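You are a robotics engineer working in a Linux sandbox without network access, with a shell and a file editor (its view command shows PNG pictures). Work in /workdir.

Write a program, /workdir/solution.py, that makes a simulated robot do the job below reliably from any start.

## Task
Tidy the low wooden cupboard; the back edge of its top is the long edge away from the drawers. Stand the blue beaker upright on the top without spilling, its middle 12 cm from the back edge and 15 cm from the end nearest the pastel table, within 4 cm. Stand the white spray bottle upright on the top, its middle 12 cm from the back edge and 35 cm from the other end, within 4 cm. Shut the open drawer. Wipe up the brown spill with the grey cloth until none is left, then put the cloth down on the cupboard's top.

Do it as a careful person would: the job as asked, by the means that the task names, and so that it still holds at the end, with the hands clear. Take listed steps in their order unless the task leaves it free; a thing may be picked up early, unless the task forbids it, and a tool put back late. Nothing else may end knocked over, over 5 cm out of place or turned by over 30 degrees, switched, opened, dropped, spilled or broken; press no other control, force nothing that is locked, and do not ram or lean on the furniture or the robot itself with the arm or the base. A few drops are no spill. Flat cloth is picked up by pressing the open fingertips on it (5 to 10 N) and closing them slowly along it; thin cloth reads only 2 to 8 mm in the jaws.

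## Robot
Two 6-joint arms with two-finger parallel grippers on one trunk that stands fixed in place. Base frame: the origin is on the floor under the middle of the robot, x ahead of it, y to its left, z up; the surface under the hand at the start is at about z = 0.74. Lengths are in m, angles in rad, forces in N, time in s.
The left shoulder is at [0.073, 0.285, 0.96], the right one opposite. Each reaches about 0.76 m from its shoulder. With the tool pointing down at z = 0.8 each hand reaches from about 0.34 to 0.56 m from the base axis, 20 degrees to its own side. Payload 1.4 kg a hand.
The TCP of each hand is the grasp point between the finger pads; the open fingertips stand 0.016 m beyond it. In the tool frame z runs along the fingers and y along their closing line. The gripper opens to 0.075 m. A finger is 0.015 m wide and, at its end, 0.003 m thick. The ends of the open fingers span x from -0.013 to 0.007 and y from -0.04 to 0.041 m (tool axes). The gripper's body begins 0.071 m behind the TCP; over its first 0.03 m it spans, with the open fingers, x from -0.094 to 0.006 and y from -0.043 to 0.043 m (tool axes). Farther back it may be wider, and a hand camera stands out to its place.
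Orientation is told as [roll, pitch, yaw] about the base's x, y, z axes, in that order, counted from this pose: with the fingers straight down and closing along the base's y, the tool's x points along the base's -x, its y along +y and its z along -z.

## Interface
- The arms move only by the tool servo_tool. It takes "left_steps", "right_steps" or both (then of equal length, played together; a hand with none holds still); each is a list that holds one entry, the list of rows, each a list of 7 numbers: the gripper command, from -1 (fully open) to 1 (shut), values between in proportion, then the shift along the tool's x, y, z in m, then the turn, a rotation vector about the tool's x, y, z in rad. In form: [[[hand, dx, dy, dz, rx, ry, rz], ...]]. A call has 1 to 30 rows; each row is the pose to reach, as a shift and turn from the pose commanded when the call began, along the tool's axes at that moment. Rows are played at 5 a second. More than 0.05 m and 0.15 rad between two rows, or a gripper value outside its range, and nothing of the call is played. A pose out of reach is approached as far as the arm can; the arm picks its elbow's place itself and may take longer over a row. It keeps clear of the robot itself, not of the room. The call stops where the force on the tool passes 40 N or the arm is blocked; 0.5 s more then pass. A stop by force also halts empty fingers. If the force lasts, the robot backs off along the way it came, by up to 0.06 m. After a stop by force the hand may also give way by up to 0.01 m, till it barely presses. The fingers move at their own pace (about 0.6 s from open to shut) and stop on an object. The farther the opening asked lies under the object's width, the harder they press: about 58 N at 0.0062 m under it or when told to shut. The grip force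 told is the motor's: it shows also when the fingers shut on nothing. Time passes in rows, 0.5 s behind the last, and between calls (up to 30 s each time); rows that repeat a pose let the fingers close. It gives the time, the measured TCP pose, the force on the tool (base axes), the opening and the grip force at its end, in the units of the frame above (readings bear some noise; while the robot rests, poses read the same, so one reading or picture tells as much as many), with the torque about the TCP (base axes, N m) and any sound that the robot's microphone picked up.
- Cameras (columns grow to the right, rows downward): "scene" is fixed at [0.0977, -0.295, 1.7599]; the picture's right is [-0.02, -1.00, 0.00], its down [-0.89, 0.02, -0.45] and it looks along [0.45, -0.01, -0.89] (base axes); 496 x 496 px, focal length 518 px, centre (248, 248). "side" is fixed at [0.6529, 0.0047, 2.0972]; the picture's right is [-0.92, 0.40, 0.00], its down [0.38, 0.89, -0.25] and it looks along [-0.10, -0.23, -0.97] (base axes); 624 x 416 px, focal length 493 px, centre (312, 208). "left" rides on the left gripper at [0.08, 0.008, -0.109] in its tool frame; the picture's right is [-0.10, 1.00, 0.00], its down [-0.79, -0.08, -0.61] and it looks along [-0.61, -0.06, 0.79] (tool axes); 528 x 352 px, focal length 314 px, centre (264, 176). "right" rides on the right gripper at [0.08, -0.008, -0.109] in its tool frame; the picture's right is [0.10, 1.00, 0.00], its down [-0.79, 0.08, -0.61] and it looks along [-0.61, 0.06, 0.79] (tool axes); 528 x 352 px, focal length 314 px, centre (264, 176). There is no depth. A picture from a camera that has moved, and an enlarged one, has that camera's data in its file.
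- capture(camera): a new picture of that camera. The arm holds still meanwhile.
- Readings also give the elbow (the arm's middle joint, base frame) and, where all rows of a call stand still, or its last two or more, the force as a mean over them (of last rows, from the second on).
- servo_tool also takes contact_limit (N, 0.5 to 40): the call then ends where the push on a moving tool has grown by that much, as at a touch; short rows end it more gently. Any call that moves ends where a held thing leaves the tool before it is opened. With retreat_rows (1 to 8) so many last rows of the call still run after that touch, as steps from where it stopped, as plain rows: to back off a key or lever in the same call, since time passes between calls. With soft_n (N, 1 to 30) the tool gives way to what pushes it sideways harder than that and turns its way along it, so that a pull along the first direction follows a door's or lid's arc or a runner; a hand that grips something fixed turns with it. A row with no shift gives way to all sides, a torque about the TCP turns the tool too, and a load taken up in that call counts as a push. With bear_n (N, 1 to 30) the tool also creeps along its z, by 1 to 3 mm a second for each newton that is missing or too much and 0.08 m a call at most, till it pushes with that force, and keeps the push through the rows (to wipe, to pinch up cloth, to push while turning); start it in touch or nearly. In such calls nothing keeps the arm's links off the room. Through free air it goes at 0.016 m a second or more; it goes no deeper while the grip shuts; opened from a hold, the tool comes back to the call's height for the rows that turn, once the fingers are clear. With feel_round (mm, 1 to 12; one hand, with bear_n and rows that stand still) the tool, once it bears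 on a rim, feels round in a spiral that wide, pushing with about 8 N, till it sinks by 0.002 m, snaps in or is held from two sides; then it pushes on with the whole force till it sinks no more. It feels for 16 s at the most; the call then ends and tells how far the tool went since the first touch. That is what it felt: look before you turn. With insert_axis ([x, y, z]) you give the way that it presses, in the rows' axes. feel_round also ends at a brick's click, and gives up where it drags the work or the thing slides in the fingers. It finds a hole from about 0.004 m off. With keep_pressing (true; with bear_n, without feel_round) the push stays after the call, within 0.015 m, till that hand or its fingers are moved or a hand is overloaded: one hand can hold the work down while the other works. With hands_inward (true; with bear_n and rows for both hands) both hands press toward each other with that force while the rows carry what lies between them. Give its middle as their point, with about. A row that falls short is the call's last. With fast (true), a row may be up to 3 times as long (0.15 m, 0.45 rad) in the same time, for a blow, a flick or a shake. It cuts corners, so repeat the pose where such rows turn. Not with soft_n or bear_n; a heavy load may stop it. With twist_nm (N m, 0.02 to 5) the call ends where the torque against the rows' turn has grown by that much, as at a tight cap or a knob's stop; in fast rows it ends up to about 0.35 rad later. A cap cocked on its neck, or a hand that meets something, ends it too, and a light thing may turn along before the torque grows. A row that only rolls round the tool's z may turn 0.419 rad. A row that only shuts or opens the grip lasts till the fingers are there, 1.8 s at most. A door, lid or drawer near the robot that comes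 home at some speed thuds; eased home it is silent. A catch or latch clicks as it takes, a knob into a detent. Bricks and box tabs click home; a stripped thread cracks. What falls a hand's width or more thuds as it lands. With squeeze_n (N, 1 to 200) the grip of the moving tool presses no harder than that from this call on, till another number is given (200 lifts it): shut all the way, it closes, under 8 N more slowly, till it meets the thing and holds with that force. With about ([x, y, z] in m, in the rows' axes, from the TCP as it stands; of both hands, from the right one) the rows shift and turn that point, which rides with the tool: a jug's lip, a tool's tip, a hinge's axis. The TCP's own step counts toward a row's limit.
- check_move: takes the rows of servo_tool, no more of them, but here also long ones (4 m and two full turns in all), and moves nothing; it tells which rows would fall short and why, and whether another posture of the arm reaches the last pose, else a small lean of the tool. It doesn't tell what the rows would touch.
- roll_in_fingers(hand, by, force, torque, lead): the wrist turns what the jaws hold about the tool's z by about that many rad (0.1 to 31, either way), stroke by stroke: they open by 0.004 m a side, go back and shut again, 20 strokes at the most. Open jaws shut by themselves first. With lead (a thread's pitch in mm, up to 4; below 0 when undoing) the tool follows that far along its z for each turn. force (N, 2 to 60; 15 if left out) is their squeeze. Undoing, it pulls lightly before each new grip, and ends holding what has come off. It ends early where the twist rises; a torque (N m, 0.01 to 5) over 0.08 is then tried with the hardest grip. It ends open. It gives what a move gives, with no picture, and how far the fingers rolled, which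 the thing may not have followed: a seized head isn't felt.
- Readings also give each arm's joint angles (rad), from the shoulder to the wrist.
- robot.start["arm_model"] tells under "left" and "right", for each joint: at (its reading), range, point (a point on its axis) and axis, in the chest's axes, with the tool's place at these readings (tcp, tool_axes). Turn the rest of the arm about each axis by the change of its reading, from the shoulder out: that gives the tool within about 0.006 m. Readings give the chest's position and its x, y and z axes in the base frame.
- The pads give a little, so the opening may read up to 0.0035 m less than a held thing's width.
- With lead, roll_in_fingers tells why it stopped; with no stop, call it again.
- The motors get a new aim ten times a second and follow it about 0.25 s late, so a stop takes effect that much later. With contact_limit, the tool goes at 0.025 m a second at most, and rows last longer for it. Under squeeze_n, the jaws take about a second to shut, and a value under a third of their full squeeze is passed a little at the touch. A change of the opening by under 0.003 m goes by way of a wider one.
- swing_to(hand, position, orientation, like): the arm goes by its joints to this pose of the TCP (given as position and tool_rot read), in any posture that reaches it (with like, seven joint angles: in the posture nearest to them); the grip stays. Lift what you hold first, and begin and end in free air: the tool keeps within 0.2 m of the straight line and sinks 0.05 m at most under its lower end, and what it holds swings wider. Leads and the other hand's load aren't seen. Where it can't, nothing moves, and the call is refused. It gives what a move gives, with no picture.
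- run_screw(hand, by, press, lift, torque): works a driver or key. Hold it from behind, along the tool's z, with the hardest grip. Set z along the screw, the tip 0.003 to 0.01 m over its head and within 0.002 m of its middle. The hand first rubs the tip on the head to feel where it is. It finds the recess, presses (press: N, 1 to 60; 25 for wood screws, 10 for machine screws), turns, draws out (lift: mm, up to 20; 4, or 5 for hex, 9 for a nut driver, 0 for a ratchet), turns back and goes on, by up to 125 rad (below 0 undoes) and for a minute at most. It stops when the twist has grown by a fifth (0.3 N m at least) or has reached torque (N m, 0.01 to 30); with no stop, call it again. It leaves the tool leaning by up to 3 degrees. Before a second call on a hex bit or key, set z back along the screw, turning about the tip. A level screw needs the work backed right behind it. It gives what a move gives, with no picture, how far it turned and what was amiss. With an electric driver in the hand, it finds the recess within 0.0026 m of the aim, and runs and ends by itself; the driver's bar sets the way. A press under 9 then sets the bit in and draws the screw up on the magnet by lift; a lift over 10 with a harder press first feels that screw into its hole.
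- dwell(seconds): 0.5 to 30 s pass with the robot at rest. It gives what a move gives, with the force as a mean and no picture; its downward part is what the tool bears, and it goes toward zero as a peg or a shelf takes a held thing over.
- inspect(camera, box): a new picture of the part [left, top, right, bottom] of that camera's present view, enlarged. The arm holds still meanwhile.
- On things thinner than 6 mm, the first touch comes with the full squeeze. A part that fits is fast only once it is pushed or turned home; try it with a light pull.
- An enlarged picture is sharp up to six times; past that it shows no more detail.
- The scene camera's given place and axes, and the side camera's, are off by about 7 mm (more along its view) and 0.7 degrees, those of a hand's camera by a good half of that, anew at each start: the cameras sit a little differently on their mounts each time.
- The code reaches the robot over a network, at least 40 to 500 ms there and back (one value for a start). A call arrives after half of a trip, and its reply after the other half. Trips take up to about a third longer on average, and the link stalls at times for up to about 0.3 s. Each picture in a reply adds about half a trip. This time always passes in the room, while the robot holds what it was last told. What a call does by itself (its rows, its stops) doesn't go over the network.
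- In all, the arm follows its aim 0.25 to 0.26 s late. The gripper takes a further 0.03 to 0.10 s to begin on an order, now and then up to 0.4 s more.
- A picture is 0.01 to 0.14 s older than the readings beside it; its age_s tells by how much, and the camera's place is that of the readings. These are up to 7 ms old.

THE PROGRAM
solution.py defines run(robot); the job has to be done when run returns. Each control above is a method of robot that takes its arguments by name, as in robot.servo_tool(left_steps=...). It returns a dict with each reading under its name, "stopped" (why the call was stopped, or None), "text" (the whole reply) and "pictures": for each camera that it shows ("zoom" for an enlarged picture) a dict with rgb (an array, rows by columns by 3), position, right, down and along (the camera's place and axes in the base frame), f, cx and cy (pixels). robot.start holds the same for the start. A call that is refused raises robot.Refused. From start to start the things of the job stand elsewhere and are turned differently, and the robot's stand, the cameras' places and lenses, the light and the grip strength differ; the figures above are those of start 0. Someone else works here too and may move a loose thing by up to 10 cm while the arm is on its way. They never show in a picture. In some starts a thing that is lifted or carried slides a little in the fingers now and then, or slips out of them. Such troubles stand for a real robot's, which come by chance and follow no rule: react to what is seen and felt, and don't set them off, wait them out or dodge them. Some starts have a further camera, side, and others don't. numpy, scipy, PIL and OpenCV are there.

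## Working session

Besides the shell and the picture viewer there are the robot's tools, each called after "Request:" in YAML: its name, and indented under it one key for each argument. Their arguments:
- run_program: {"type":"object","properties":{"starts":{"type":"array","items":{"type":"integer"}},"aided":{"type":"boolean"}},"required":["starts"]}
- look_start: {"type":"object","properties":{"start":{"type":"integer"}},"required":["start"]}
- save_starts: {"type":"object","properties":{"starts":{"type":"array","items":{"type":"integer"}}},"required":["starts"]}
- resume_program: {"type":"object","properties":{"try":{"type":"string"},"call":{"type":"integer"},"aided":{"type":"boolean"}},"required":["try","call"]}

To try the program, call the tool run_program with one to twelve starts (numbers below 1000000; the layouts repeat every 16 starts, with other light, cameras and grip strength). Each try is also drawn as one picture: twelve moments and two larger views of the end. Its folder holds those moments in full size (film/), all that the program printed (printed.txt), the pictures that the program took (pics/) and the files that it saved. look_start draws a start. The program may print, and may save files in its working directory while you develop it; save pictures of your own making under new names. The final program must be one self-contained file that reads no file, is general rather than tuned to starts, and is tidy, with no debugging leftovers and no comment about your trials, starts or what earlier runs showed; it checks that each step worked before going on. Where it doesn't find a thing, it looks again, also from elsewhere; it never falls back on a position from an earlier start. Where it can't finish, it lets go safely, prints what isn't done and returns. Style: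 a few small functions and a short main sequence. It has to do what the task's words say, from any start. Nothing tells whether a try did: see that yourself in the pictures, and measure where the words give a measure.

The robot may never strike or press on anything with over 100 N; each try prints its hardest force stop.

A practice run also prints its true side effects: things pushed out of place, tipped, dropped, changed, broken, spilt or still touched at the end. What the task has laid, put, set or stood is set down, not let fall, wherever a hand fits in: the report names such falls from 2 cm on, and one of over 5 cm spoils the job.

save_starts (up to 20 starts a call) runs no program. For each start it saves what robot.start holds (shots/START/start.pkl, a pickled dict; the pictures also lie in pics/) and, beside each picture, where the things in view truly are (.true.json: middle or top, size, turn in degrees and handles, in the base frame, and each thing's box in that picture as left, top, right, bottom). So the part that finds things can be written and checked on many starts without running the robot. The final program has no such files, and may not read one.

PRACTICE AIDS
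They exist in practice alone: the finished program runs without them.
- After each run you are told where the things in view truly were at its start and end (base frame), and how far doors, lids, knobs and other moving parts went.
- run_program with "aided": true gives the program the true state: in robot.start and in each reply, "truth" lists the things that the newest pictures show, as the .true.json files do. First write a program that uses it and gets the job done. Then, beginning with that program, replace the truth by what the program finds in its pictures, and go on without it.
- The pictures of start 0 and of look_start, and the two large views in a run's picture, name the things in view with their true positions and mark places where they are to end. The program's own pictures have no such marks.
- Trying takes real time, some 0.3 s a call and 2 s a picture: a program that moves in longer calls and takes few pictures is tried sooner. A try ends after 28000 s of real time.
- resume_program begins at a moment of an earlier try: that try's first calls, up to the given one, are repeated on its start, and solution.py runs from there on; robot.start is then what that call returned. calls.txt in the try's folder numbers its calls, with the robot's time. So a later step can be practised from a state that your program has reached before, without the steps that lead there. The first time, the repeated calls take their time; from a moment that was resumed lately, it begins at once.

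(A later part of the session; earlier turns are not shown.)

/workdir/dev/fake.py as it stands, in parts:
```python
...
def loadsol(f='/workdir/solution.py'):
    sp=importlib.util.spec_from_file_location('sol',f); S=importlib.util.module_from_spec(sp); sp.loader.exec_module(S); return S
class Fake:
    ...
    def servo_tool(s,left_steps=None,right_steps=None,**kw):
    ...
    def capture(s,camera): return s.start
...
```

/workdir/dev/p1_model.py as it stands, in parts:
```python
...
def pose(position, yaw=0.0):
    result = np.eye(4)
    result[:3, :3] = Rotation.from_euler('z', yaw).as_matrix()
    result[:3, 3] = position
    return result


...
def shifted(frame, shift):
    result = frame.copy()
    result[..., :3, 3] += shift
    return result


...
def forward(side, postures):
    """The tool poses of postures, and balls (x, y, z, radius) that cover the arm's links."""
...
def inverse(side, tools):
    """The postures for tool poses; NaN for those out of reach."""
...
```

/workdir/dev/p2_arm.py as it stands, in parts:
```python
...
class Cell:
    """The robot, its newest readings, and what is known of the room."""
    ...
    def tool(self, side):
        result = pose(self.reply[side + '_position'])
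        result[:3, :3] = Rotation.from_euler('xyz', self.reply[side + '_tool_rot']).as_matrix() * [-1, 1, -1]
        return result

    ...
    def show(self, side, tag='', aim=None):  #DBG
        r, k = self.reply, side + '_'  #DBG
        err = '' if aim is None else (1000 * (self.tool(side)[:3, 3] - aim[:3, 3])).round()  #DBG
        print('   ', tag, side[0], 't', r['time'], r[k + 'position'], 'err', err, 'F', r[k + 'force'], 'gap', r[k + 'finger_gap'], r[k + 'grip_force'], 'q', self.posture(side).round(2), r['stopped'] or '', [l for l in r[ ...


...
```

```bash
cd /workdir; cat dev/p2_arm.py; cat dev/exp5.py; cat dev/fake.py
```

```text
# ---------------------------------------------------------------- moving

OPEN = 0.075
FOLDED = np.array([0.0, -0.75, 2.0, 0.75, 0.0, 0.0])
TIP = np.array([0.007, 0.0, 0.016])           # the fingers' foremost corner, in the tool's frame


class Cell:
    """The robot, its newest readings, and what is known of the room."""

    def __init__(self, robot):
        self.robot, self.reply = robot, robot.start
        self.gap = dict.fromkeys(SHOULDER, OPEN)
        self.rng = np.random.default_rng(0)
        self.top, self.drawer, self.things = None, 0.0, {}

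    def tool(self, side):
        result = pose(self.reply[side + '_position'])
        result[:3, :3] = Rotation.from_euler('xyz', self.reply[side + '_tool_rot']).as_matrix() * [-1, 1, -1]
        return result

    def posture(self, side):
        joints, sign = self.reply[side + '_joint angles'], 1 if side == 'right' else -1
        return np.array([sign * joints[0], joints[1], joints[3], joints[4], sign * (np.pi / 2 - joints[5]), sign * joints[6]])

    def obstacles(self, side, but=None):
        other = next(s for s in SHOULDER if s != side)
        centres = arm_balls(other, self.posture(other), OPEN)[0, :, :3]
        frame = pose(SHOULDER[other], self.posture(other)[0])
        found = TRUNK + [(frame, local(frame, centres).min(0) - 0.05, local(frame, centres).max(0) + 0.05)]
        found += [(where, *BOUNDS[name]) for name, where in self.things.items() if name != but]
        return found + furniture(self.top, self.drawer)

    def play(self, side, way, rows=12, **options):
        """Take the tool through these poses; False if the robot stopped on the way."""
        for first in range(0, len(way), rows):
            steps = np.linalg.inv(self.tool(side)) @ way[first:first + rows]
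            table = np.column_stack([np.full(len(steps), 1 - 2 * self.gap[side] / OPEN), steps[:, :3, 3],
                                     Rotation.from_matrix(steps[:, :3, :3]).as_rotvec()])
            self.reply = self.robot.servo_tool(**{side + '_steps': [table.tolist()]}, **options)
            self.show(side, 'play %d' % len(steps), way[first:first + rows][-1])  #DBG
            if self.reply['stopped']:
                return False
        return True

    def move(self, side, *corners, step=0.02, **options):
        if not self.play(side, through(self.tool(side), *corners, step=step), **options):
            raise Trouble(f'the {side} arm was stopped: {self.reply["stopped"]}')

    def settle(self, side, target, within=0.003):
        for _ in range(3):
            if np.linalg.norm(self.tool(side)[:3, 3] - target[:3, 3]) > within:
                self.move(side, target, step=0.01)

    def grip(self, side, gap, **options):
        self.gap[side] = gap
        self.play(side, np.array([self.tool(side)]), **options)
        return self.reply[side + '_finger_gap']

    def travel(self, side, goal):
        """Go to a posture, well clear of everything."""
        start, obstacles = self.posture(side), self.obstacles(side)

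        def room(postures):
            return clearance(arm_balls(side, postures, self.gap[side]), obstacles)

        ends = np.array([start, goal])
        tight = room(ends) - 0.003

        def free(postures):
            apart = np.abs(postures[:, None] - ends).max(-1)
            return room(postures) > np.minimum((tight + 0.06 * np.maximum(apart - 0.15, 0)).min(1), 0.04)

        corners = route(start, goal, free, self.rng)
        for a, b in zip(corners, corners[1:]):
            if not self.play(side, thinned(forward(side, sweep(a, b, 0.004))[0])):
                raise Trouble(f'the {side} arm was stopped: {self.reply["stopped"]}')

    def show(self, side, tag='', aim=None):  #DBG
        r, k = self.reply, side + '_'  #DBG
        err = '' if aim is None else (1000 * (self.tool(side)[:3, 3] - aim[:3, 3])).round()  #DBG
        print('   ', tag, side[0], 't', r['time'], r[k + 'position'], 'err', err, 'F', r[k + 'force'], 'gap', r[k + 'finger_gap'], r[k + 'grip_force'], 'q', self.posture(side).round(2), r['stopped'] or '', [l for l in r['text'].split('\n') if not l.startswith(('left', 'right', 'chest', 'time'))] or '')  #DBG


def thinned(way, step=0.03, turn=0.1):
    """Evenly spread poses of a dense way, no farther apart than a row may be."""
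    shifts = np.linalg.norm(np.diff(way[:, :3, 3], axis=0), axis=1)
    turns = Rotation.from_matrix(way[1:, :3, :3] @ way[:-1, :3, :3].transpose(0, 2, 1)).magnitude()
    length = np.cumsum(np.maximum(shifts / step, turns / turn))
    marks = np.linspace(0, length[-1], int(length[-1]) + 2)[1:]
    return way[1:][np.searchsorted(length, marks - 1e-9)]


def best(value, low, high, rng, count=1500, rounds=6):
    """The parameters between low and high with the highest value: sampled, then narrowed down."""
    tried = rng.uniform(low, high, (8 * count, len(low)))
    for spread in np.geomspace(0.15, 0.015, rounds):
        values = np.nan_to_num(value(tried), nan=-np.inf)
        order = np.argsort(-values)[:max(1, min(40, np.isfinite(values).sum()))]
        found = values[order[0]], tried[order[0]]
        noise = rng.normal(0, spread, (count, len(low))) * np.subtract(high, low)
        tried = np.vstack([tried[order], np.clip(tried[rng.choice(order, count)] + noise, low, high)])
    return found


def way_room(side, ways, gap, obstacles, fingers=True):
    """For each way (poses in a row), the least clearance along it; NaN where it is out of reach."""
    postures = inverse(side, ways).reshape(len(ways), -1, 6)
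    good = np.isfinite(postures).all((1, 2))
    good[good] = np.abs(np.diff(postures[good], axis=1)).max((1, 2), initial=0) < 1.2
    room = np.full(len(ways), np.nan)
    if good.any():
        balls = arm_balls(side, postures[good].reshape(-1, 6), gap, fingers)
        room[good] = clearance(balls, obstacles).reshape(good.sum(), -1).min(1)
    return room


def tip_at(position, yaw, tilt, roll=0.0):
    """The tool pose that has the fingers' foremost corner at this position."""
    result = tool_pose(position, yaw, tilt, roll)
    result[..., :3, 3] -= result[..., :3, :3] @ TIP
    return result

import pickle
np.set_printoptions(precision=4,suppress=True,linewidth=250)
BOUNDS={'beaker':((-.045,-.045,0),(.045,.045,.13)),'bottle':((-.052,-.03,0),(.06,.03,.27)),'sponge':((-.05,-.05,0),(.05,.05,.035))}
LOG=[]
def true_things(cell):
    T={t['name']:t for t in cell.robot.capture(camera='scene')['truth']}
    T={**{t['name']:t for t in cell.robot.start['truth']},**T}
    c=T['low cupboard top']; yaw=np.radians(c['yaw']); o=np.array(c['top'])
    if heading(yaw+np.pi/2)@o<0: yaw+=np.pi
    cell.top=pose(o-0.008*heading(yaw+np.pi/2),yaw); cell.drawer=T['top low cupboard drawer']['now']
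    fl=lambda p:np.array([p[0],p[1],TOP])
    cell.things['beaker']=pose(fl(T['water beaker']['centre']))
    y=np.radians(T['cleaning spray']['yaw'])+np.pi
    cell.things['bottle']=pose(fl(T['cleaning spray']['centre'])-0.003*heading(y),y)
    cell.things['sponge']=pose(fl(T['sponge']['centre']),yaw)
    return T
def snap(cell,side,tag):
    r=cell.robot.capture(camera=side); LOG.append((tag,side,r['pictures'][side],cell.tool(side),r['truth']))
    pickle.dump(LOG,open('log.pkl','wb'))
    print(tag,[(t['name'],t['centre'],t.get('tilt')) for t in r['truth'] if t['name'] in('water beaker','cleaning spray')])
def beaker_grasp(at,yaw,p):
    tilt,wall=p[...,0],np.sign(p[...,1])
    tip=at+(0.043*wall)[...,None]*heading(yaw+np.pi/2)+(0.031*tilt-0.018)[...,None]*heading(yaw)+(0.13-0.024)*UP
    return tip_at(tip,yaw,tilt)
def bottle_grasp(at,yaw,p):
    return tip_at(at+p[...,1:2]*heading(yaw)+p[...,4:5]*UP,yaw,p[...,0])
def plan(cell,name,goal):
    at=cell.things[name][:3,3]; found=[]
    for side in SHOULDER:
        ob=cell.obstacles(side,name); b0,b1=bearing(at-SHOULDER[side]),bearing(goal-SHOULDER[side])
        def ways(p):
            g=beaker_grasp if name=='beaker' else bottle_grasp
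            W=[g(at+t*(goal-at),(1-t)*(b0+p[...,2])+t*(b1+p[...,3]),p) for t in (0,0.5,1)]
            aw=lambda T:shifted(T,0.06*UP if name=='beaker' else -0.08*T[...,:3,2])
            return np.stack([aw(W[0]),*W,aw(W[2])],-3)
        def value(p):
            room=np.minimum(way_room(side,ways(p),OPEN,ob),0.04)
            if name=='beaker': return room-0.03*(p[:,0]-0.45)**2-0.01*(p[:,2]**2+p[:,3]**2)
            return room-0.1*(p[:,0]-1.72)**2-0.02*(p[:,2]**2+p[:,3]**2)+2*p[:,1]
        lo,hi=([0.1,-1,-1,-1],[1.25,1,1,1]) if name=='beaker' else ([1.5,0.004,-.8,-.8,0.158],[1.85,0.012,.8,.8,0.158])
        v,p=best(value,lo,hi,cell.rng); found.append((v,side,p,ways(p)))
    v,side,p,W=max(found,key=lambda f:f[0]); print('plan',name,v,side,p)
    return side,W
def run(robot):
    cell=Cell(robot); true_things(cell)
    for side in SHOULDER: cell.travel(side,FOLDED+[0.9 if side=='left' else -0.9,0,0,0,0,0])
    for name,g in (('beaker',(0.3,0.115,0)),('bottle',(-0.1,0.115,0))):
        true_things(cell); goal=place(cell.top,g)
        side,W=plan(cell,name,goal)
        far=shifted(W[0],-0.05*W[0][:3,2])
        if np.isnan(inverse(side,far)).any(): far=W[0]
        cell.travel(side,inverse(side,far)[0]); cell.settle(side,far); snap(cell,side,name+' far')
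        cell.settle(side,W[0]); snap(cell,side,name+' near')
        mid=W[0].copy(); mid[:3,3]=(W[0][:3,3]+W[1][:3,3])/2
        cell.settle(side,mid); snap(cell,side,name+' mid')
        cell.settle(side,W[1]); snap(cell,side,name+' at')
        cell.grip(side,0,squeeze_n=200); snap(cell,side,name+' shut')
        for k in range(2): cell.move(side,shifted(W[1],0.03*UP),step=0.006)
        cell.reply=robot.dwell(seconds=2); cell.show(side,'dwell'); snap(cell,side,name+' up')
        cell.move(side,shifted(W[2],0.03*UP),shifted(W[3],0.03*UP),step=0.01); cell.settle(side,shifted(W[3],0.03*UP)); snap(cell,side,name+' over')
        for k in range(16):
            cell.play(side,np.array([shifted(cell.tool(side),-0.004*UP)]*2))
            if cell.reply[side+'_force'][2]>8: break
        snap(cell,side,name+' down')
        cell.grip(side,OPEN); snap(cell,side,name+' open')
        cell.move(side,W[4],step=0.01); snap(cell,side,name+' away')
        true_things(cell); print('RESULT',name,(cell.things[name][:3,3]-goal).round(3))
        cell.travel(side,FOLDED+[0.9 if side=='left' else -0.9,0,0,0,0,0])
"""kinematic stand-in for the robot, to catch slips in the code before a real try"""
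import numpy as np,pickle,json,glob,sys,importlib.util,time
from scipy.spatial.transform import Rotation
from truth import truth
def loadsol(f='/workdir/solution.py'):
    sp=importlib.util.spec_from_file_location('sol',f); S=importlib.util.module_from_spec(sp); sp.loader.exec_module(S); return S
class Fake:
    class Refused(Exception): pass
    def __init__(s,S,i):
        s.S=S; s.start=pickle.load(open(f'/workdir/shots/{i}/start.pkl','rb')); s.start['truth']=list(truth(i).values()); s.r=dict(s.start); s.rows=0
    def servo_tool(s,left_steps=None,right_steps=None,**kw):
        S=s.S; s.r=dict(s.r)
        for side,st in(('left',left_steps),('right',right_steps)):
            if not st: continue
            rows=np.array(st[0]); assert len(rows)<=30; s.rows+=len(rows)
            T=S.pose(s.r[side+'_position']); T[:3,:3]=Rotation.from_euler('xyz',s.r[side+'_tool_rot']).as_matrix()*[-1,1,-1]
            P=np.vstack([np.zeros(6),rows[:,1:]]); assert np.linalg.norm(np.diff(P[:,:3],axis=0),axis=1).max()<0.05
            R=Rotation.from_rotvec(P[:,3:]); assert (R[:-1].inv()*R[1:]).magnitude().max()<0.15
            D=S.pose(rows[-1,1:4]); D[:3,:3]=R[-1].as_matrix(); T=T@D
            lo,hi=S.LOWEST.copy(),S.HIGHEST.copy(); S.LOWEST[:]=[-2.58,-1.54,0,-1.54,-1.54,-2.06]; S.HIGHEST[:]=[2.58,2.06,3.05,1.54,1.54,2.06]
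            q=S.inverse(side,T)[0]; S.LOWEST[:]=lo; S.HIGHEST[:]=hi
            if np.isnan(q).any(): print('FAKE: unreachable',T[:3,3]); continue
            g=1 if side=='right' else -1
            s.r[side+'_position']=T[:3,3].round(4).tolist(); s.r[side+'_tool_rot']=Rotation.from_matrix(T[:3,:3]*[-1,1,-1]).as_euler('xyz').round(3).tolist()
            s.r[side+'_joint angles']=[g*q[0],q[1],0,q[2],q[3],np.pi/2-g*q[4],g*q[5]]; s.r[side+'_finger_gap']=(1-rows[-1,0])*0.0375
        return s.r
    def dwell(s,**k): return s.r
    def capture(s,camera): return s.start
if __name__=='__main__':
    import io,contextlib,warnings; warnings.simplefilter('ignore')
    S=loadsol()
    for i in map(int,sys.argv[1:]):
        f=Fake(S,i); b=io.StringIO(); t=time.time()
        try:
            with contextlib.redirect_stdout(b): S.run(f)
        finally: print(i,round(time.time()-t,1),'s rows',f.rows,'\n  '.join(l for l in b.getvalue().split('\n') if l.startswith(('plan','FAKE'))))
```

```bash
cd /workdir; cut -c1-260 runs/008_start0/printed.txt | tail -90; cat dev/util.py dev/truth.py dev/cat.py
```

```text
    play 12 l t 3.3 [0.3748, 0.3094, 1.0916] err [-1.  0.  0.] F [5.1, 0.0, 4.9] gap 0.0751 0.0 q [ 0.09 -0.17  1.61  1.09 -0.   -0.4 ]  
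    play 9 l t 5.8 [0.2201, 0.4987, 1.1453] err [ 2. -0. -2.] F [2.7, -0.4, 4.6] gap 0.0751 0.1 q [ 0.9  -0.75  2.01  0.74 -0.   -0.01]  
    play 12 r t 8.8 [0.2102, -0.5136, 1.1142] err [ 1.  1. -1.] F [-1.4, -1.7, 0.9] gap 0.0749 0.0 q [-0.92 -0.59  1.92  0.9  -0.   -0.2 ]  
    play 3 r t 10.1 [0.2165, -0.4996, 1.1496] err [-1. -1.  2.] F [-2.3, -2.4, 2.6] gap 0.0749 0.0 q [-0.91 -0.75  1.99  0.76  0.   -0.01]  
plan beaker 0.03999926052842369 right [0.4507 0.6077 0.0047 0.0071]
    play 11 r t 27.2 [0.4655, -0.5339, 0.9713] err [-1.  1.  3.] F [-5.5, 1.3, -1.4] gap 0.0749 0.1 q [-0.52  0.5   1.25  0.92 -0.04  0.09]  
    play 1 r t 28.1 [0.4675, -0.5347, 0.9689] err [ 1. -0.  0.] F [-7.0, 3.7, -3.0] gap 0.0749 0.1 q [-0.52  0.53  1.22  0.95 -0.04  0.09]  
beaker far [('water beaker', [0.464, -0.585, 0.805], 0), ('cleaning spray', [0.787, -0.207, 0.875], 0)]
    play 6 r t 30.3 [0.4869, -0.5477, 0.9278] err [ 2. -1.  4.] F [0.0, -0.3, 2.2] gap 0.0749 0.1 q [-0.52  0.63  1.22  0.83 -0.04  0.08]  
    play 1 r t 31.1 [0.4843, -0.5472, 0.9207] err [-0. -0. -3.] F [4.3, -2.3, 2.5] gap 0.0749 0.0 q [-0.52  0.63  1.25  0.82 -0.04  0.08]  
beaker near [('water beaker', [0.464, -0.585, 0.805], 0), ('cleaning spray', [0.787, -0.207, 0.875], 0)]
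    play 3 r t 32.6 [0.4853, -0.5472, 0.898] err [ 1. -0.  5.] F [3.7, -2.0, 2.0] gap 0.0749 0.0 q [-0.52  0.64  1.33  0.72 -0.04  0.08]  
    play 1 r t 33.5 [0.4847, -0.5471, 0.8929] err [-0. -0. -1.] F [-0.9, 0.4, 1.8] gap 0.0749 0.2 q [-0.52  0.64  1.34  0.71 -0.04  0.08]  
beaker mid [('water beaker', [0.464, -0.585, 0.805], 0), ('cleaning spray', [0.787, -0.207, 0.875], 0)]
    play 3 r t 35.0 [0.4846, -0.5479, 0.8619] err [-0. -1. -2.] F [-0.7, -1.0, 2.6] gap 0.0749 0.1 q [-0.52  0.67  1.42  0.61 -0.04  0.08]  
beaker at [('water beaker', [0.464, -0.585, 0.805], 0), ('cleaning spray', [0.787, -0.207, 0.875], 0)]
    play 1 r t 36.6 [0.484, -0.5481, 0.8599] err [-1. -0. -2.] F [-2.3, 1.4, 1.7] gap 0.0047 58.1 q [-0.52  0.68  1.42  0.6  -0.04  0.08]  
beaker shut [('water beaker', [0.465, -0.572, 0.805], 0), ('cleaning spray', [0.787, -0.207, 0.875], 0)]
    play 6 r t 38.7 [0.4778, -0.5426, 0.876] err [ -7.   4. -17.] F [-0.6, 0.6, -5.0] gap 0.0047 57.7 q [-0.52  0.67  1.35  0.72 -0.04  0.08]  
    play 4 r t 40.2 [0.4806, -0.5444, 0.8802] err [ -4.   3. -13.] F [6.6, -3.3, -5.4] gap 0.0047 58.0 q [-0.52  0.66  1.34  0.72 -0.03  0.08]  
    dwell r t 42.9 [0.4814, -0.5435, 0.8803] err  F [0.4, 0.2, -5.2] gap 0.0047 58.0 q [-0.52  0.66  1.34  0.72 -0.03  0.08]  
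beaker up [('water beaker', [0.461, -0.566, 0.823], 2), ('cleaning spray', [0.787, -0.207, 0.875], 0)]
    play 12 r t 46.1 [0.4027, -0.6172, 0.8972] err [4. 2. 4.] F [8.3, -6.7, -3.5] gap 0.0047 58.0 q [-0.75  0.53  1.5   0.65 -0.02  0.09]  
    play 1 r t 47.0 [0.3997, -0.6188, 0.8944] err [1. 1. 1.] F [2.7, -1.6, -2.4] gap 0.0047 57.8 q [-0.75  0.53  1.51  0.64 -0.04  0.09]  
beaker over [('water beaker', [0.379, -0.632, 0.835], 1), ('cleaning spray', [0.787, -0.207, 0.875], 0)]
    play 2 r t 48.2 [0.3997, -0.6189, 0.892] err [ 0. -0.  2.] F [4.2, -3.6, -2.5] gap 0.0047 57.8 q [-0.75  0.53  1.52  0.63 -0.04  0.09]  
    play 2 r t 49.3 [0.3998, -0.6191, 0.8895] err [ 0. -0.  1.] F [4.1, -2.8, -3.2] gap 0.0047 58.2 q [-0.75  0.53  1.53  0.62 -0.04  0.09]  
    play 2 r t 50.3 [0.3996, -0.6203, 0.8878] err [-0. -1.  2.] F [3.0, -0.8, -2.9] gap 0.0047 57.5 q [-0.75  0.53  1.54  0.6  -0.03  0.09]  
    play 2 r t 51.4 [0.3995, -0.6217, 0.8868] err [-0. -1.  3.] F [0.9, -1.4, -1.7] gap 0.0047 58.8 q [-0.75  0.53  1.54  0.59 -0.04  0.09]  
    play 2 r t 52.4 [0.3997, -0.6218, 0.885] err [ 0. -0.  2.] F [0.9, 0.0, -1.6] gap 0.0047 58.4 q [-0.75  0.53  1.55  0.58 -0.04  0.09]  
    play 2 r t 53.5 [0.3997, -0.6221, 0.883] err [ 0. -0.  2.] F [1.3, 0.1, -1.5] gap 0.0047 57.7 q [-0.75  0.54  1.56  0.57 -0.04  0.09]  
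    play 2 r t 54.5 [0.3992, -0.6221, 0.8791] err [-1.  0.  0.] F [0.9, 0.5, -1.2] gap 0.0047 57.7 q [-0.76  0.54  1.57  0.55 -0.04  0.08]  
    play 2 r t 55.6 [0.3992, -0.6219, 0.8747] err [ 0.  0. -0.] F [-0.3, 0.1, -2.3] gap 0.0047 57.7 q [-0.76  0.54  1.58  0.54 -0.04  0.08]  
    play 2 r t 56.8 [0.4, -0.6221, 0.8717] err [ 1. -0.  1.] F [-1.1, 0.5, -2.6] gap 0.0047 58.0 q [-0.75  0.55  1.59  0.53 -0.04  0.09]  
    play 2 r t 57.8 [0.4002, -0.6228, 0.8671] err [ 0. -1. -1.] F [0.6, 0.2, -1.6] gap 0.0047 58.1 q [-0.76  0.56  1.6   0.51 -0.03  0.08]  
    play 2 r t 58.9 [0.4007, -0.623, 0.8648] err [ 1. -0.  2.] F [2.3, -0.7, -0.7] gap 0.0047 57.4 q [-0.76  0.56  1.6   0.5  -0.03  0.08]  
    play 2 r t 59.9 [0.4005, -0.6234, 0.8644] err [-0. -0.  4.] F [2.7, -1.4, 2.1] gap 0.0047 58.0 q [-0.76  0.56  1.6   0.5  -0.03  0.08]  
    play 2 r t 61.0 [0.4009, -0.6235, 0.8641] err [ 0. -0.  4.] F [3.6, -1.8, 3.9] gap 0.0047 58.3 q [-0.76  0.56  1.6   0.5  -0.03  0.08]  
    play 2 r t 62.0 [0.4012, -0.6234, 0.8636] err [0. 0. 4.] F [2.5, -1.9, 6.7] gap 0.0047 58.0 q [-0.75  0.56  1.6   0.5  -0.04  0.08]  
    play 2 r t 63.1 [0.4015, -0.6234, 0.8627] err [0. 0. 3.] F [2.8, -2.0, 7.9] gap 0.0047 58.4 q [-0.75  0.56  1.6   0.49 -0.04  0.08]  
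    play 2 r t 64.1 [0.4018, -0.6234, 0.8622] err [0. 0. 3.] F [3.1, -1.0, 8.0] gap 0.0048 58.1 q [-0.75  0.56  1.61  0.48 -0.04  0.08]  
beaker down [('water beaker', [0.382, -0.636, 0.806], 1), ('cleaning spray', [0.787, -0.207, 0.875], 0)]
    play 1 r t 65.6 [0.4065, -0.6301, 0.8578] err [ 5. -7. -4.] F [0.7, 1.0, 1.7] gap 0.0752 0.0 q [-0.76  0.56  1.64  0.41 -0.04  0.08]  
beaker open [('water beaker', [0.382, -0.637, 0.805], 0), ('cleaning spray', [0.787, -0.207, 0.875], 0)]
    play 7 r t 67.9 [0.3973, -0.6204, 0.9083] err [ -1.  -1. -15.] F [2.2, -2.4, -1.2] gap 0.0752 0.1 q [-0.75  0.55  1.42  0.75 -0.05  0.08]  
beaker away [('water beaker', [0.382, -0.637, 0.805], 0), ('cleaning spray', [0.787, -0.207, 0.875], 0)]
RESULT beaker [0.012 0.015 0.   ]
    play 12 r t 71.4 [0.2162, -0.4969, 1.1531] err [-2.  2.  6.] F [-0.6, -0.8, 0.9] gap 0.0752 0.1 q [-0.91 -0.75  1.98  0.76  0.02 -0.  ]  
plan bottle 0.06279631542614914 right [ 1.6103  0.012   0.     -0.0044  0.158 ]
    play 12 r t 82.0 [0.5357, -0.4859, 1.0747] err [-4. -4. -5.] F [-6.3, 3.4, -1.4] gap 0.0752 0.0 q [-0.37  0.07  1.98 -0.29  0.    0.  ]  
    play 12 r t 85.0 [0.6538, -0.2236, 0.9001] err [ 1. -2.  1.] F [-5.1, -0.7, 3.5] gap 0.0752 0.0 q [ 0.12  0.81  1.96 -1.23  0.01 -0.  ]  
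bottle far [('water beaker', [0.382, -0.637, 0.805], 0), ('cleaning spray', [0.787, -0.207, 0.875], 0)]
    play 5 r t 87.0 [0.7014, -0.2137, 0.9101] err [-1.  2.  9.] F [-7.1, -1.3, 2.2] gap 0.0752 0.1 q [ 0.13  0.92  1.7  -1.11  0.01 -0.  ]  
    play 1 r t 87.8 [0.702, -0.2136, 0.8998] err [ 0.  2. -1.] F [-7.1, -1.4, 2.9] gap 0.0752 0.0 q [ 0.13  0.93  1.69 -1.09 -0.   -0.  ]  
bottle near [('water beaker', [0.382, -0.637, 0.805], 0), ('cleaning spray', [0.787, -0.207, 0.875], 0)]
    play 4 r t 89.5 [0.7418, -0.2104, 0.9034] err [ 0. -0.  1.] F [-3.2, -0.3, -0.2] gap 0.0752 0.0 q [ 0.13  1.04  1.44 -0.95  0.   -0.  ]  
bottle mid [('water beaker', [0.382, -0.637, 0.805], 0), ('cleaning spray', [0.787, -0.207, 0.875], 0)]
    play 4 r t 91.2 [0.7812, -0.2067, 0.9052] err [-0. -2.  1.] F [-13.5, -1.5, 3.2] gap 0.0752 0.1 q [ 0.13  1.18  1.13 -0.77  0.   -0.  ]  
bottle at [('water beaker', [0.382, -0.637, 0.805], 0), ('cleaning spray', [0.787, -0.207, 0.875], 0)]
    play 1 r t 93.0 [0.7817, -0.2055, 0.9051] err [ 0.  1. -0.] F [-6.5, -1.0, 2.0] gap 0.0685 58.8 q [ 0.13  1.18  1.12 -0.77  0.    0.  ]  
bottle shut [('water beaker', [0.382, -0.637, 0.805], 0), ('cleaning spray', [0.787, -0.207, 0.875], 0)]
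    play 5 r t 94.9 [0.7815, -0.2056, 0.9083] err [  0.  -1. -26.] F [14.7, 2.0, -6.1] gap 0.0684 56.4 q [ 0.13  1.16  1.12 -0.72 -0.   -0.  ]  
    play 5 r t 96.5 [0.7777, -0.206, 0.9091] err [ -4.  -1. -25.] F [7.9, 0.9, -4.8] gap 0.0678 55.9 q [ 0.13  1.13  1.14 -0.68 -0.   -0.  ]  
    dwell r t 99.2 [0.7776, -0.206, 0.909] err  F [8.9, 0.6, -5.6] gap 0.0678 56.2 q [ 0.13  1.13  1.14 -0.68 -0.   -0.  ]  
bottle up [('water beaker', [0.382, -0.637, 0.805], 0), ('cleaning spray', [0.781, -0.208, 0.875], 1)]
    play 12 r t 102.5 [0.7043, -0.2875, 0.9095] err [ -4.   7. -25.] F [7.9, 1.2, -7.0] gap 0.0677 55.6 q [ 0.02  0.86  1.7  -0.94 -0.01  0.01]  
    play 10 r t 105.1 [0.6424, -0.3677, 0.9115] err [ -6.   1. -23.] F [8.2, 0.4, -10.1] gap 0.0668 49.7 q [-0.11  0.72  2.01 -1.15 -0.01  0.02]  
    play 3 r t 106.8 [0.641, -0.369, 0.9066] err [ -7.  -1. -28.] F [0.1, 0.1, -1.6] gap 0.0667 49.0 q [-0.12  0.72  2.01 -1.12 -0.01  0.01] stopped in row 3 (right hand): the arm was blocked; the commanded pose is now the measured one ['stops so far: 1', 'sto
Traceback (most recent call last):
  File "solution.py", line 384, in run
    cell.move(side,shifted(W[2],0.03*UP),shifted(W[3],0.03*UP),step=0.01); cell.settle(side,shifted(W[3],0.03*UP)); snap(cell,side,name+' over')
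                                                                           ~~~~~~~~~~~^^^^^^^^^^^^^^^^^^^^^^^^^^^^
  File "solution.py", line 254, in settle
    self.move(side, target, step=0.01)
    ~~~~~~~~~^^^^^^^^^^^^^^^^^^^^^^^^^
  File "solution.py", line 249, in move
    raise Trouble(f'the {side} arm was stopped: {self.reply["stopped"]}')
<run_path>.Trouble: the right arm was stopped: stopped in row 3 (right hand): the arm was blocked; the commanded pose is now the measured one
import pickle,json,numpy as np,cv2
from truth import truth,frame
np.set_printoptions(precision=4,suppress=True,linewidth=200)
def load(i): return pickle.load(open(f'/workdir/shots/{i}/start.pkl','rb'))
def loadpic(f):
    p={k:(np.array(v) if isinstance(v,list) else v) for k,v in json.load(open(f[:-4]+'.json')).items()}
    p['rgb']=cv2.imread(f)[:,:,::-1].copy(); return p
def proj(p,X):
    c=np.asarray(X,float)-p['position']; z=c@p['along']
    return np.stack([p['cx']+p['f']*(c@p['right'])/z,p['cy']+p['f']*(c@p['down'])/z],-1)
def ray(p,xy):
    xy=np.asarray(xy,float)
    return p['along']+((xy[...,0:1]-p['cx'])*p['right']+(xy[...,1:2]-p['cy'])*p['down'])/p['f']
def rect(p,o,a,b,ra,rb,res,grid=0.05):
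    A=np.arange(ra[0],ra[1],res);B=np.arange(rb[1],rb[0],-res)
    X=np.array(o)+A[None,:,None]*np.array(a)+B[:,None,None]*np.array(b)
    m=(proj(p,X)-0.5).astype(np.float32)
    im=cv2.remap(np.ascontiguousarray(p['rgb'][:,:,::-1]),m[...,0],m[...,1],cv2.INTER_CUBIC)
    if grid:
        ov=im.copy()
        for g in np.arange(np.ceil(ra[0]/grid),ra[1]/grid):
            x=int(round((g*grid-ra[0])/res)); cv2.line(ov,(x,0),(x,im.shape[0]),(0,255,0),1)
            if g%2==0: cv2.putText(im,f'{g*grid:.2f}',(x-12,10),0,0.35,(0,255,255),1);cv2.putText(ov,f'{g*grid:.2f}',(x-12,10),0,0.35,(0,255,255),1)
        for g in np.arange(np.ceil(rb[0]/grid),rb[1]/grid):
            y=int(round((rb[1]-g*grid)/res)); cv2.line(ov,(0,y),(im.shape[1],y),(0,255,0),1)
            if g%2==0: cv2.putText(im,f'{g*grid:.2f}',(0,y+3),0,0.35,(0,255,255),1);cv2.putText(ov,f'{g*grid:.2f}',(0,y+3),0,0.35,(0,255,255),1)
        im=cv2.addWeighted(im,0.75,ov,0.25,0)
    return im
def tile(ims,n):
    ims=list(ims)
    H=max(i.shape[0] for i in ims);W=max(i.shape[1] for i in ims)
    ims=[np.pad(i,((0,H-i.shape[0]),(0,W-i.shape[1]),(0,0))) for i in ims]
    while len(ims)%n: ims.append(ims[0]*0)
    return np.vstack([np.hstack(ims[k:k+n]) for k in range(0,len(ims),n)])
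import json,glob,pickle,numpy as np
def truth(i):
    T={}
    for f in sorted(glob.glob(f'/workdir/shots/{i}/pics/*.true.json')):
        for t in json.load(open(f))['things']: T.setdefault(t['name'],t)
    return T
def frame(T):
    c=T['low cupboard top']; a=np.array(T['top low cupboard drawer']['axis']); a/=np.linalg.norm(a)
    yaw=np.radians(c['yaw']); u=np.array([np.cos(yaw),np.sin(yaw),0])
    v=np.cross([0,0,1],u)
    if v@a>0: v=-v;u=-u   # v points to back, u to the right
    return np.array(c['top']),u,v
if __name__=='__main__':
  np.set_printoptions(precision=3,suppress=True,linewidth=200)
  for i in range(16):
    T=truth(i); s=pickle.load(open(f'/workdir/shots/{i}/start.pkl','rb'))
    o,u,v=frame(T)
    L=lambda p:np.array([(np.array(p)-o)@u,(np.array(p)-o)@v,p[2]])
    print('==',i,'top',o,T['low cupboard top']['size'],T['low cupboard top']['yaw'],'robot in cup',L([0,0,0]),'chest',s['chest position'], 'cams',list(s['pictures']))
    print('   hands',s['left_position'],s['left_tool_rot'],s['right_position'],s['right_tool_rot'], 'Lsh',L([.06,.3,0]),'Rsh',L([.06,-.3,0]))
    for n,t in T.items():
        if n in('water beaker','cleaning spray'): print('  ',n,t['centre'],L(t['centre']),t['size'],t['yaw'])
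        elif 'drawer' in n: print('  ',n,t['centre'],t['handles'],L(t['handles'][0]),t['now'])
        elif n in('dusting rag','sponge'): print('  ',n,t['centre'],L(t['centre']))
        elif 'cupboard' not in n: print('  ',n,t)
import cv2,sys,numpy as np
# usage: cat.py out ncols scale files...
out=sys.argv[1]; n=int(sys.argv[2]); sc=float(sys.argv[3])
ims=[]
for f in sys.argv[4:]:
    im=cv2.imread(f); im=cv2.resize(im,None,fx=sc,fy=sc,interpolation=cv2.INTER_AREA if sc<1 else cv2.INTER_CUBIC)
    p=f.split('/'); cv2.putText(im,(p[-3] if len(p)>2 else '')+' '+p[-1][:-4],(3,14),0,0.45,(0,255,255),1); ims.append(im)
H=max(i.shape[0] for i in ims);W=max(i.shape[1] for i in ims)
ims=[np.pad(i,((0,H-i.shape[0]),(0,W-i.shape[1]),(0,0))) for i in ims]
while len(ims)%n: ims.append(ims[0]*0)
cv2.imwrite(out,np.vstack([np.hstack(ims[k:k+n]) for k in range(0,len(ims),n)]))
```

View /workdir/runs/008_start0/film.png

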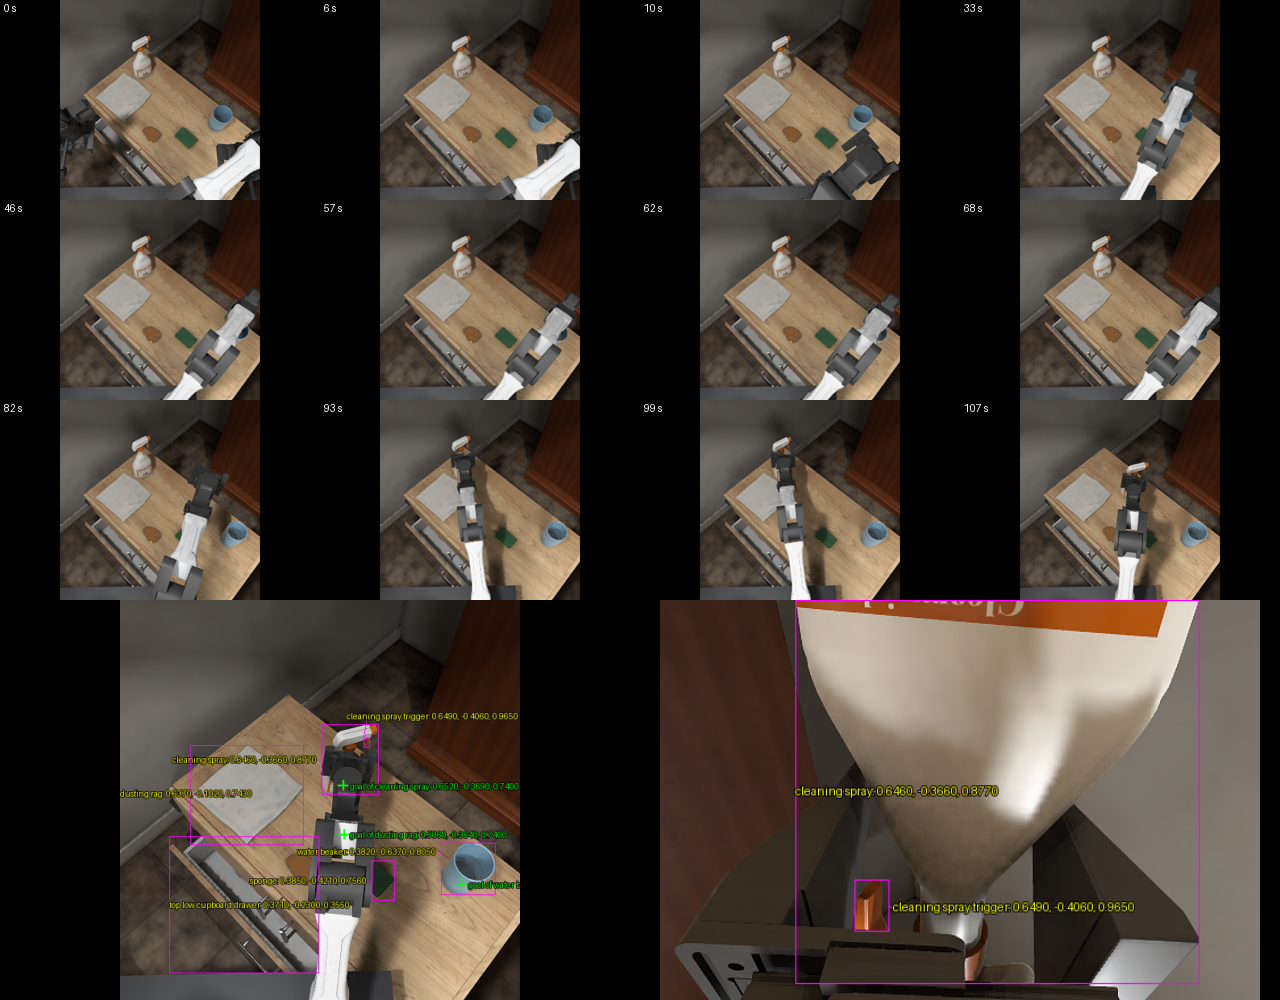

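```bash
cd /workdir; cut -c1-200 runs/008_start0/calls.txt | tail -25; ls runs/008_start0 runs/008_start0/pics | head -70
```

```text
45 65.7 s capture
46 67.9 s servo_tool
47 68.0 s capture
48 68.2 s capture
49 71.4 s servo_tool
50 71.5 s capture
51 82.0 s servo_tool
52 85.0 s servo_tool
53 85.2 s capture
54 87.0 s servo_tool
55 87.8 s servo_tool
56 88.0 s capture
57 89.5 s servo_tool
58 89.6 s capture
59 91.2 s servo_tool
60 91.3 s capture
61 93.0 s servo_tool
62 93.2 s capture
63 94.9 s servo_tool
64 96.5 s servo_tool
65 99.2 s dwell
66 99.3 s capture
67 102.5 s servo_tool
68 105.1 s servo_tool
69 106.8 s servo_tool
runs/008_start0:
calls.txt
film
film.png
log.pkl
pics
printed.txt
solution.py

runs/008_start0/pics:
000_left.json
000_left.png
000_right.json
000_right.png
000_scene.json
000_scene.png
000_side.json
000_side.png
001_scene.json
001_scene.png
007_scene.json
007_scene.png
011_right.json
011_right.png
014_right.json
014_right.png
018_right.json
018_right.png
020_right.json
020_right.png
022_right.json
022_right.png
027_right.json
027_right.png
031_right.json
031_right.png
051_right.json
051_right.png
053_right.json
053_right.png
056_right.json
056_right.png
057_scene.json
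057_scene.png
059_scene.json
059_scene.png
063_right.json
063_right.png
067_right.json
067_right.png
069_right.json
069_right.png
071_right.json
071_right.png
074_right.json
074_right.png
079_right.json
079_right.png
```

```bash
cd /workdir/dev; cat > exp6.py <<'EOF'

np.set_printoptions(precision=4,suppress=True,linewidth=250)
def run(robot):
    cell=Cell(robot); side='right'; cell.gap[side]=0
    print(robot.start['text'])
    def raw(d,n=5):
        R=cell.tool(side)[:3,:3]
        rows=[[1,*(R.T@np.array(d)*(k+1)/n),0,0,0] for k in range(n)]
        cell.reply=robot.servo_tool(right_steps=[rows]); cell.show(side,'raw %s'%(d,)); print('      rot',cell.reply['right_tool_rot'],'M',cell.reply['right_moment'])
    for k in range(5):
        raw((0,0,0.02))
    r=robot.capture(camera='scene'); print([(t['name'],t['centre'],t.get('tilt')) for t in r['truth'] if t['name'] in('water beaker','cleaning spray')])
    print(cell.reply['text'])
    raw((-0.1,0,0.0))
    raw((0,0,0.0))
    raw((0,0,0.0))
    r=robot.capture(camera='scene'); print([(t['name'],t['centre'],t.get('tilt')) for t in r['truth'] if t['name'] in('water beaker','cleaning spray')])
EOF
cat p1_model.py p2_arm.py exp6.py > ../solution.py
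```

```text
(no output)
```

Request:
resume_program:
  try: "008_start0"
  call: 62
  aided: true

```text
start 0: the program ran to its end; ended at 106 s after 10 calls; force stops 0; side effects: cleaner is still touched; picture: runs/009_start0/film.png
truly, at the start (base frame, m): water beaker middle [0.464, -0.585, 0.805], turned 99.0 degrees; low cupboard top top [0.506, -0.364, 0.74], turned -135.0 degrees; cleaning spray middle [0.787, -0.207, 0.875], turned 121.0 degrees; top low cupboard drawer middle [0.371, -0.23, 0.355], slid to 0.1 (shut 0.0, open 0.365); dusting rag middle [0.637, -0.102, 0.743]; sponge middle [0.385, -0.421, 0.756]; left low cupboard door middle [0.496, -0.039, 0.61], turned to 0.0 degrees (shut 0.0, open 108.0); right low cupboard door middle [0.181, -0.355, 0.61], turned to 0.0 degrees (shut 0.0, open 108.0)
truly, at the end (base frame, m): water beaker middle [0.383, -0.636, 0.805], turned 75.0 degrees; low cupboard top top [0.506, -0.364, 0.74], turned -135.0 degrees; cleaning spray middle [0.667, -0.216, 0.879], turned 119.0 degrees; top low cupboard drawer middle [0.371, -0.23, 0.355], slid to 0.1 (shut 0.0, open 0.365); dusting rag middle [0.636, -0.102, 0.743]; cleaning spray trigger middle [0.693, -0.249, 0.967], turned to -0.0 degrees (shut 0.0, open 20.0); left low cupboard door middle [0.496, -0.039, 0.61], turned to 0.0 degrees (shut 0.0, open 108.0); sponge middle [0.385, -0.421, 0.756]
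truly, parts that move: top low cupboard drawer slides from 0 (shut) to 365 (open) mm: 100 at the start, 100 to 100 on the way, 100 at the end; left low cupboard door turns from 0 (shut) to 108 (open) degrees: 0 at the start, 0 to 0 on the way, 0 at the end; right low cupboard door turns from 0 (shut) to 108 (open) degrees: 0 at the start, 0 to 0 on the way, 0 at the end; cleaning spray trigger turns from 0 (shut) to 20 (open) degrees: -0 at the start, -0 to -0 on the way, -0 at the end
0.7822, -0.2046, 0.9077] err  F [2.8, 0.2, -3.8] gap 0.0675 57.4 q [ 0.13  1.17  1.12 -0.74  0.   -0.  ]  
      rot [-2.93, -1.546, 3.063] M [-0.13, -0.21, 0.04]
    raw (0, 0, 0.02) r t 95.7 [0.7805, -0.2086, 0.9094] err  F [11.4, 1.5, -6.9] gap 0.0676 56.5 q [ 0.13  1.14  1.12 -0.68 -0.   -0.01]  
      rot [-0.346, -1.55, 0.471] M [-0.11, -0.2, 0.0]
    raw (0, 0, 0.02) r t 97.4 [0.7778, -0.2084, 0.9101] err  F [5.2, 0.2, -6.8] gap 0.0675 55.9 q [ 0.13  1.12  1.12 -0.6  -0.01 -0.01]  
      rot [-0.119, -1.501, 0.241] M [-0.07, -0.36, 0.03]
    raw (0, 0, 0.02) r t 99.0 [0.7734, -0.2096, 0.9109] err  F [7.3, 0.8, -7.7] gap 0.0675 56.7 q [ 0.13  1.09  1.13 -0.53 -0.   -0.01]  
      rot [-0.072, -1.452, 0.196] M [-0.09, -0.32, 0.04]
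    raw (0, 0, 0.02) r t 100.7 [0.768, -0.2097, 0.9126] err  F [15.6, 1.2, -10.1] gap 0.0675 56.2 q [ 0.13  1.06  1.13 -0.45 -0.   -0.01]  
      rot [-0.051, -1.402, 0.174] M [-0.05, -0.27, 0.03]
[('water beaker', [0.383, -0.636, 0.805], 0), ('cleaning spray', [0.767, -0.212, 0.877], 5)]
time: 100.7
left_position: [0.22, 0.4986, 1.1435]
left_tool_rot: [-0.019, -1.142, 0.914]
left_force: [-0.2, 0.6, 1.5]
left_moment: [-0.06, 0.03, 0.03]
left_finger_gap: 0.0751
left_grip_force: 0.0
left_joint angles: [-0.897, -0.752, 0.0, 2.018, 0.737, 1.567, 0.007]
left_elbow: [-0.0405, 0.1762, 1.1505]
right_position: [0.768, -0.2097, 0.9126]
right_tool_rot: [-0.051, -1.402, 0.174]
right_force: [15.6, 1.2, -10.1]
right_moment: [-0.05, -0.27, 0.03]
right_finger_gap: 0.0675
right_grip_force: 56.2
right_joint angles: [0.127, 1.058, 0.0, 1.133, -0.45, 1.574, -0.009]
right_elbow: [0.3084, -0.2646, 1.0921]
right joints allow a turn about the tool's z of: [1.92, -1.92]
chest position: [0.0001, -0.0001, 0.9601]
chest axes: [[1.0, 0.0, -0.0002], [0.0, 1.0, 0.0], [0.0002, 0.0, 1.0]]
    raw (-0.1, 0, 0.0) r t 102.5 [0.6681, -0.2126, 0.912] err  F [10.3, 0.4, -9.1] gap 0.0675 56.9 q [ 0.15  0.72  1.81 -0.79 -0.03 -0.  ]  
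      rot [-0.061, -1.407, 0.185] M [-0.11, -0.11, 0.02]
    raw (0, 0, 0.0) r t 104.2 [0.6678, -0.2125, 0.9117] err  F [7.3, 1.0, -7.9] gap 0.0675 56.2 q [ 0.15  0.72  1.81 -0.79 -0.03 -0.  ]  
      rot [-0.061, -1.407, 0.185] M [-0.07, -0.14, 0.07]
    raw (0, 0, 0.0) r t 105.8 [0.6678, -0.2125, 0.9117] err  F [7.7, 0.4, -8.1] gap 0.0675 56.0 q [ 0.15  0.72  1.81 -0.79 -0.03 -0.  ]  
      rot [-0.061, -1.407, 0.185] M [-0.06, -0.19, 0.07]
[('water beaker', [0.383, -0.636, 0.805], 0), ('cleaning spray', [0.667, -0.216, 0.879], 5)]
```

```bash
cd /workdir/dev; head -20 ../runs/009_start0/printed.txt | cut -c1-200; cat > k2.py <<'EOF'
import numpy as np
from fake import loadsol
S=loadsol(); np.set_printoptions(precision=3,suppress=True)
from scipy.spatial.transform import Rotation
def T(p,r):
    t=S.pose(p); t[:3,:3]=Rotation.from_euler('xyz',r).as_matrix()*[-1,1,-1]; return t
import re
L=open('../runs/009_start0/printed.txt').read()
p0=eval(re.search(r'right_position: (\[.*?\])',L).group(1)); r0=eval(re.search(r'right_tool_rot: (\[.*?\])',L).group(1))
T0=T(p0,r0); q0=S.inverse('right',T0)[0]; print(q0)
ms=re.findall(r'raw \((.*?)\) r t \S+ (\[.*?\]).*?F (\[.*?\]).*?\n\s+rot (\[.*?\]) M (\[.*?\])',L)
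d=np.zeros(3)
for dd,p,F,r,M in ms:
    d=d+eval(dd); qc=S.inverse('right',S.shifted(T0,d))[0]; qm=S.inverse('right',T(eval(p),eval(r)))[0]
    J=np.zeros((6,6))
    A=S.forward('right',qm)[0][0]
    for k in range(6):
        B=S.forward('right',qm+1e-5*np.eye(6)[k])[0][0]; J[:3,k]=(B[:3,3]-A[:3,3])/1e-5; J[3:,k]=Rotation.from_matrix(B[:3,:3]@A[:3,:3].T).as_rotvec()/1e-5
    tau=J.T@np.r_[eval(F),eval(M)]
    print(d,'err',qm-qc,'tau',tau)
EOF
python k2.py
```

```text
taken
    raw (0, 0, 0.02) r t 94.0 [0.7822, -0.2046, 0.9077] err  F [2.8, 0.2, -3.8] gap 0.0675 57.4 q [ 0.13  1.17  1.12 -0.74  0.   -0.  ]  
      rot [-2.93, -1.546, 3.063] M [-0.13, -0.21, 0.04]
    raw (0, 0, 0.02) r t 95.7 [0.7805, -0.2086, 0.9094] err  F [11.4, 1.5, -6.9] gap 0.0676 56.5 q [ 0.13  1.14  1.12 -0.68 -0.   -0.01]  
      rot [-0.346, -1.55, 0.471] M [-0.11, -0.2, 0.0]
    raw (0, 0, 0.02) r t 97.4 [0.7778, -0.2084, 0.9101] err  F [5.2, 0.2, -6.8] gap 0.0675 55.9 q [ 0.13  1.12  1.12 -0.6  -0.01 -0.01]  
      rot [-0.119, -1.501, 0.241] M [-0.07, -0.36, 0.03]
    raw (0, 0, 0.02) r t 99.0 [0.7734, -0.2096, 0.9109] err  F [7.3, 0.8, -7.7] gap 0.0675 56.7 q [ 0.13  1.09  1.13 -0.53 -0.   -0.01]  
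      rot [-0.072, -1.452, 0.196] M [-0.09, -0.32, 0.04]
    raw (0, 0, 0.02) r t 100.7 [0.768, -0.2097, 0.9126] err  F [15.6, 1.2, -10.1] gap 0.0675 56.2 q [ 0.13  1.06  1.13 -0.45 -0.   -0.01]  
      rot [-0.051, -1.402, 0.174] M [-0.05, -0.27, 0.03]
[('water beaker', [0.383, -0.636, 0.805], 0), ('cleaning spray', [0.767, -0.212, 0.877], 5)]
time: 100.7
left_position: [0.22, 0.4986, 1.1435]
left_tool_rot: [-0.019, -1.142, 0.914]
left_force: [-0.2, 0.6, 1.5]
left_moment: [-0.06, 0.03, 0.03]
left_finger_gap: 0.0751
left_grip_force: 0.0
left_joint angles: [-0.897, -0.752, 0.0, 2.018, 0.737, 1.567, 0.007]
[ 0.129  1.057  1.133 -0.451 -0.006 -0.008]
[0.   0.   0.02] err [ 0.002  0.15   0.002 -0.345  0.008  0.002] tau [-0.083  2.354  1.143  0.619  0.016 -0.162]
[0.   0.   0.04] err [-0.002  0.151  0.033 -0.333  0.004  0.001] tau [ 0.039  4.107  1.194  0.907  0.012 -0.129]
[0.   0.   0.06] err [ 0.     0.149  0.066 -0.315 -0.001 -0.   ] tau [-0.303  4.178  1.966  0.948 -0.048 -0.132]
[0.   0.   0.08] err [-0.001  0.138  0.119 -0.307  0.003 -0.001] tau [-0.049  4.717  2.017  0.962  0.01  -0.135]
[0.  0.  0.1] err [ 0.    0.12  0.18 -0.3   0.    0.  ] tau [-0.529  6.005  1.656  0.749 -0.096 -0.115]
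[-0.1  0.   0.1] err [-0.006  0.198  0.135 -0.338  0.007 -0.003] tau [-0.637  4.824  1.207  1.154 -0.137 -0.159]
[-0.1  0.   0.1] err [-0.006  0.198  0.137 -0.34   0.007 -0.003] tau [ 0.039  4.209  1.373  1.08   0.077 -0.09 ]
[-0.1  0.   0.1] err [-0.006  0.198  0.137 -0.34   0.007 -0.003] tau [-0.361  4.262  1.33   1.05  -0.029 -0.114]
```

```bash
cd /workdir/dev; sed -i 's/^T0=T(p0,r0); /T0=S.forward("right",[0.131,1.18,1.12,-0.77,0,0])[0][0]; T0[:3,3]=[0.7817,-0.2055,0.9051]; /' k2.py; python k2.py
```

```text
[ 0.13   1.183  1.126 -0.779  0.001  0.   ]
[0.   0.   0.02] err [ 0.001  0.035 -0.013 -0.005  0.001 -0.005] tau [-0.083  2.354  1.143  0.619  0.016 -0.162]
[0.   0.   0.04] err [-0.003  0.048 -0.005  0.017 -0.003 -0.007] tau [ 0.039  4.107  1.194  0.907  0.012 -0.129]
[0.   0.   0.06] err [-0.001  0.059  0.005  0.046 -0.008 -0.008] tau [-0.303  4.178  1.966  0.948 -0.048 -0.132]
[0.   0.   0.08] err [-0.003  0.062  0.032  0.066 -0.005 -0.008] tau [-0.049  4.717  2.017  0.962  0.01  -0.135]
[0.  0.  0.1] err [-0.001  0.059  0.065  0.085 -0.008 -0.008] tau [-0.529  6.005  1.656  0.749 -0.096 -0.115]
[-0.1  0.   0.1] err [-0.008  0.093  0.052  0.059  0.    -0.005] tau [-0.637  4.824  1.207  1.154 -0.137 -0.159]
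[-0.1  0.   0.1] err [-0.007  0.093  0.054  0.057 -0.    -0.004] tau [ 0.039  4.209  1.373  1.08   0.077 -0.09 ]
[-0.1  0.   0.1] err [-0.007  0.093  0.054  0.057 -0.    -0.004] tau [-0.361  4.262  1.33   1.05  -0.029 -0.114]
```

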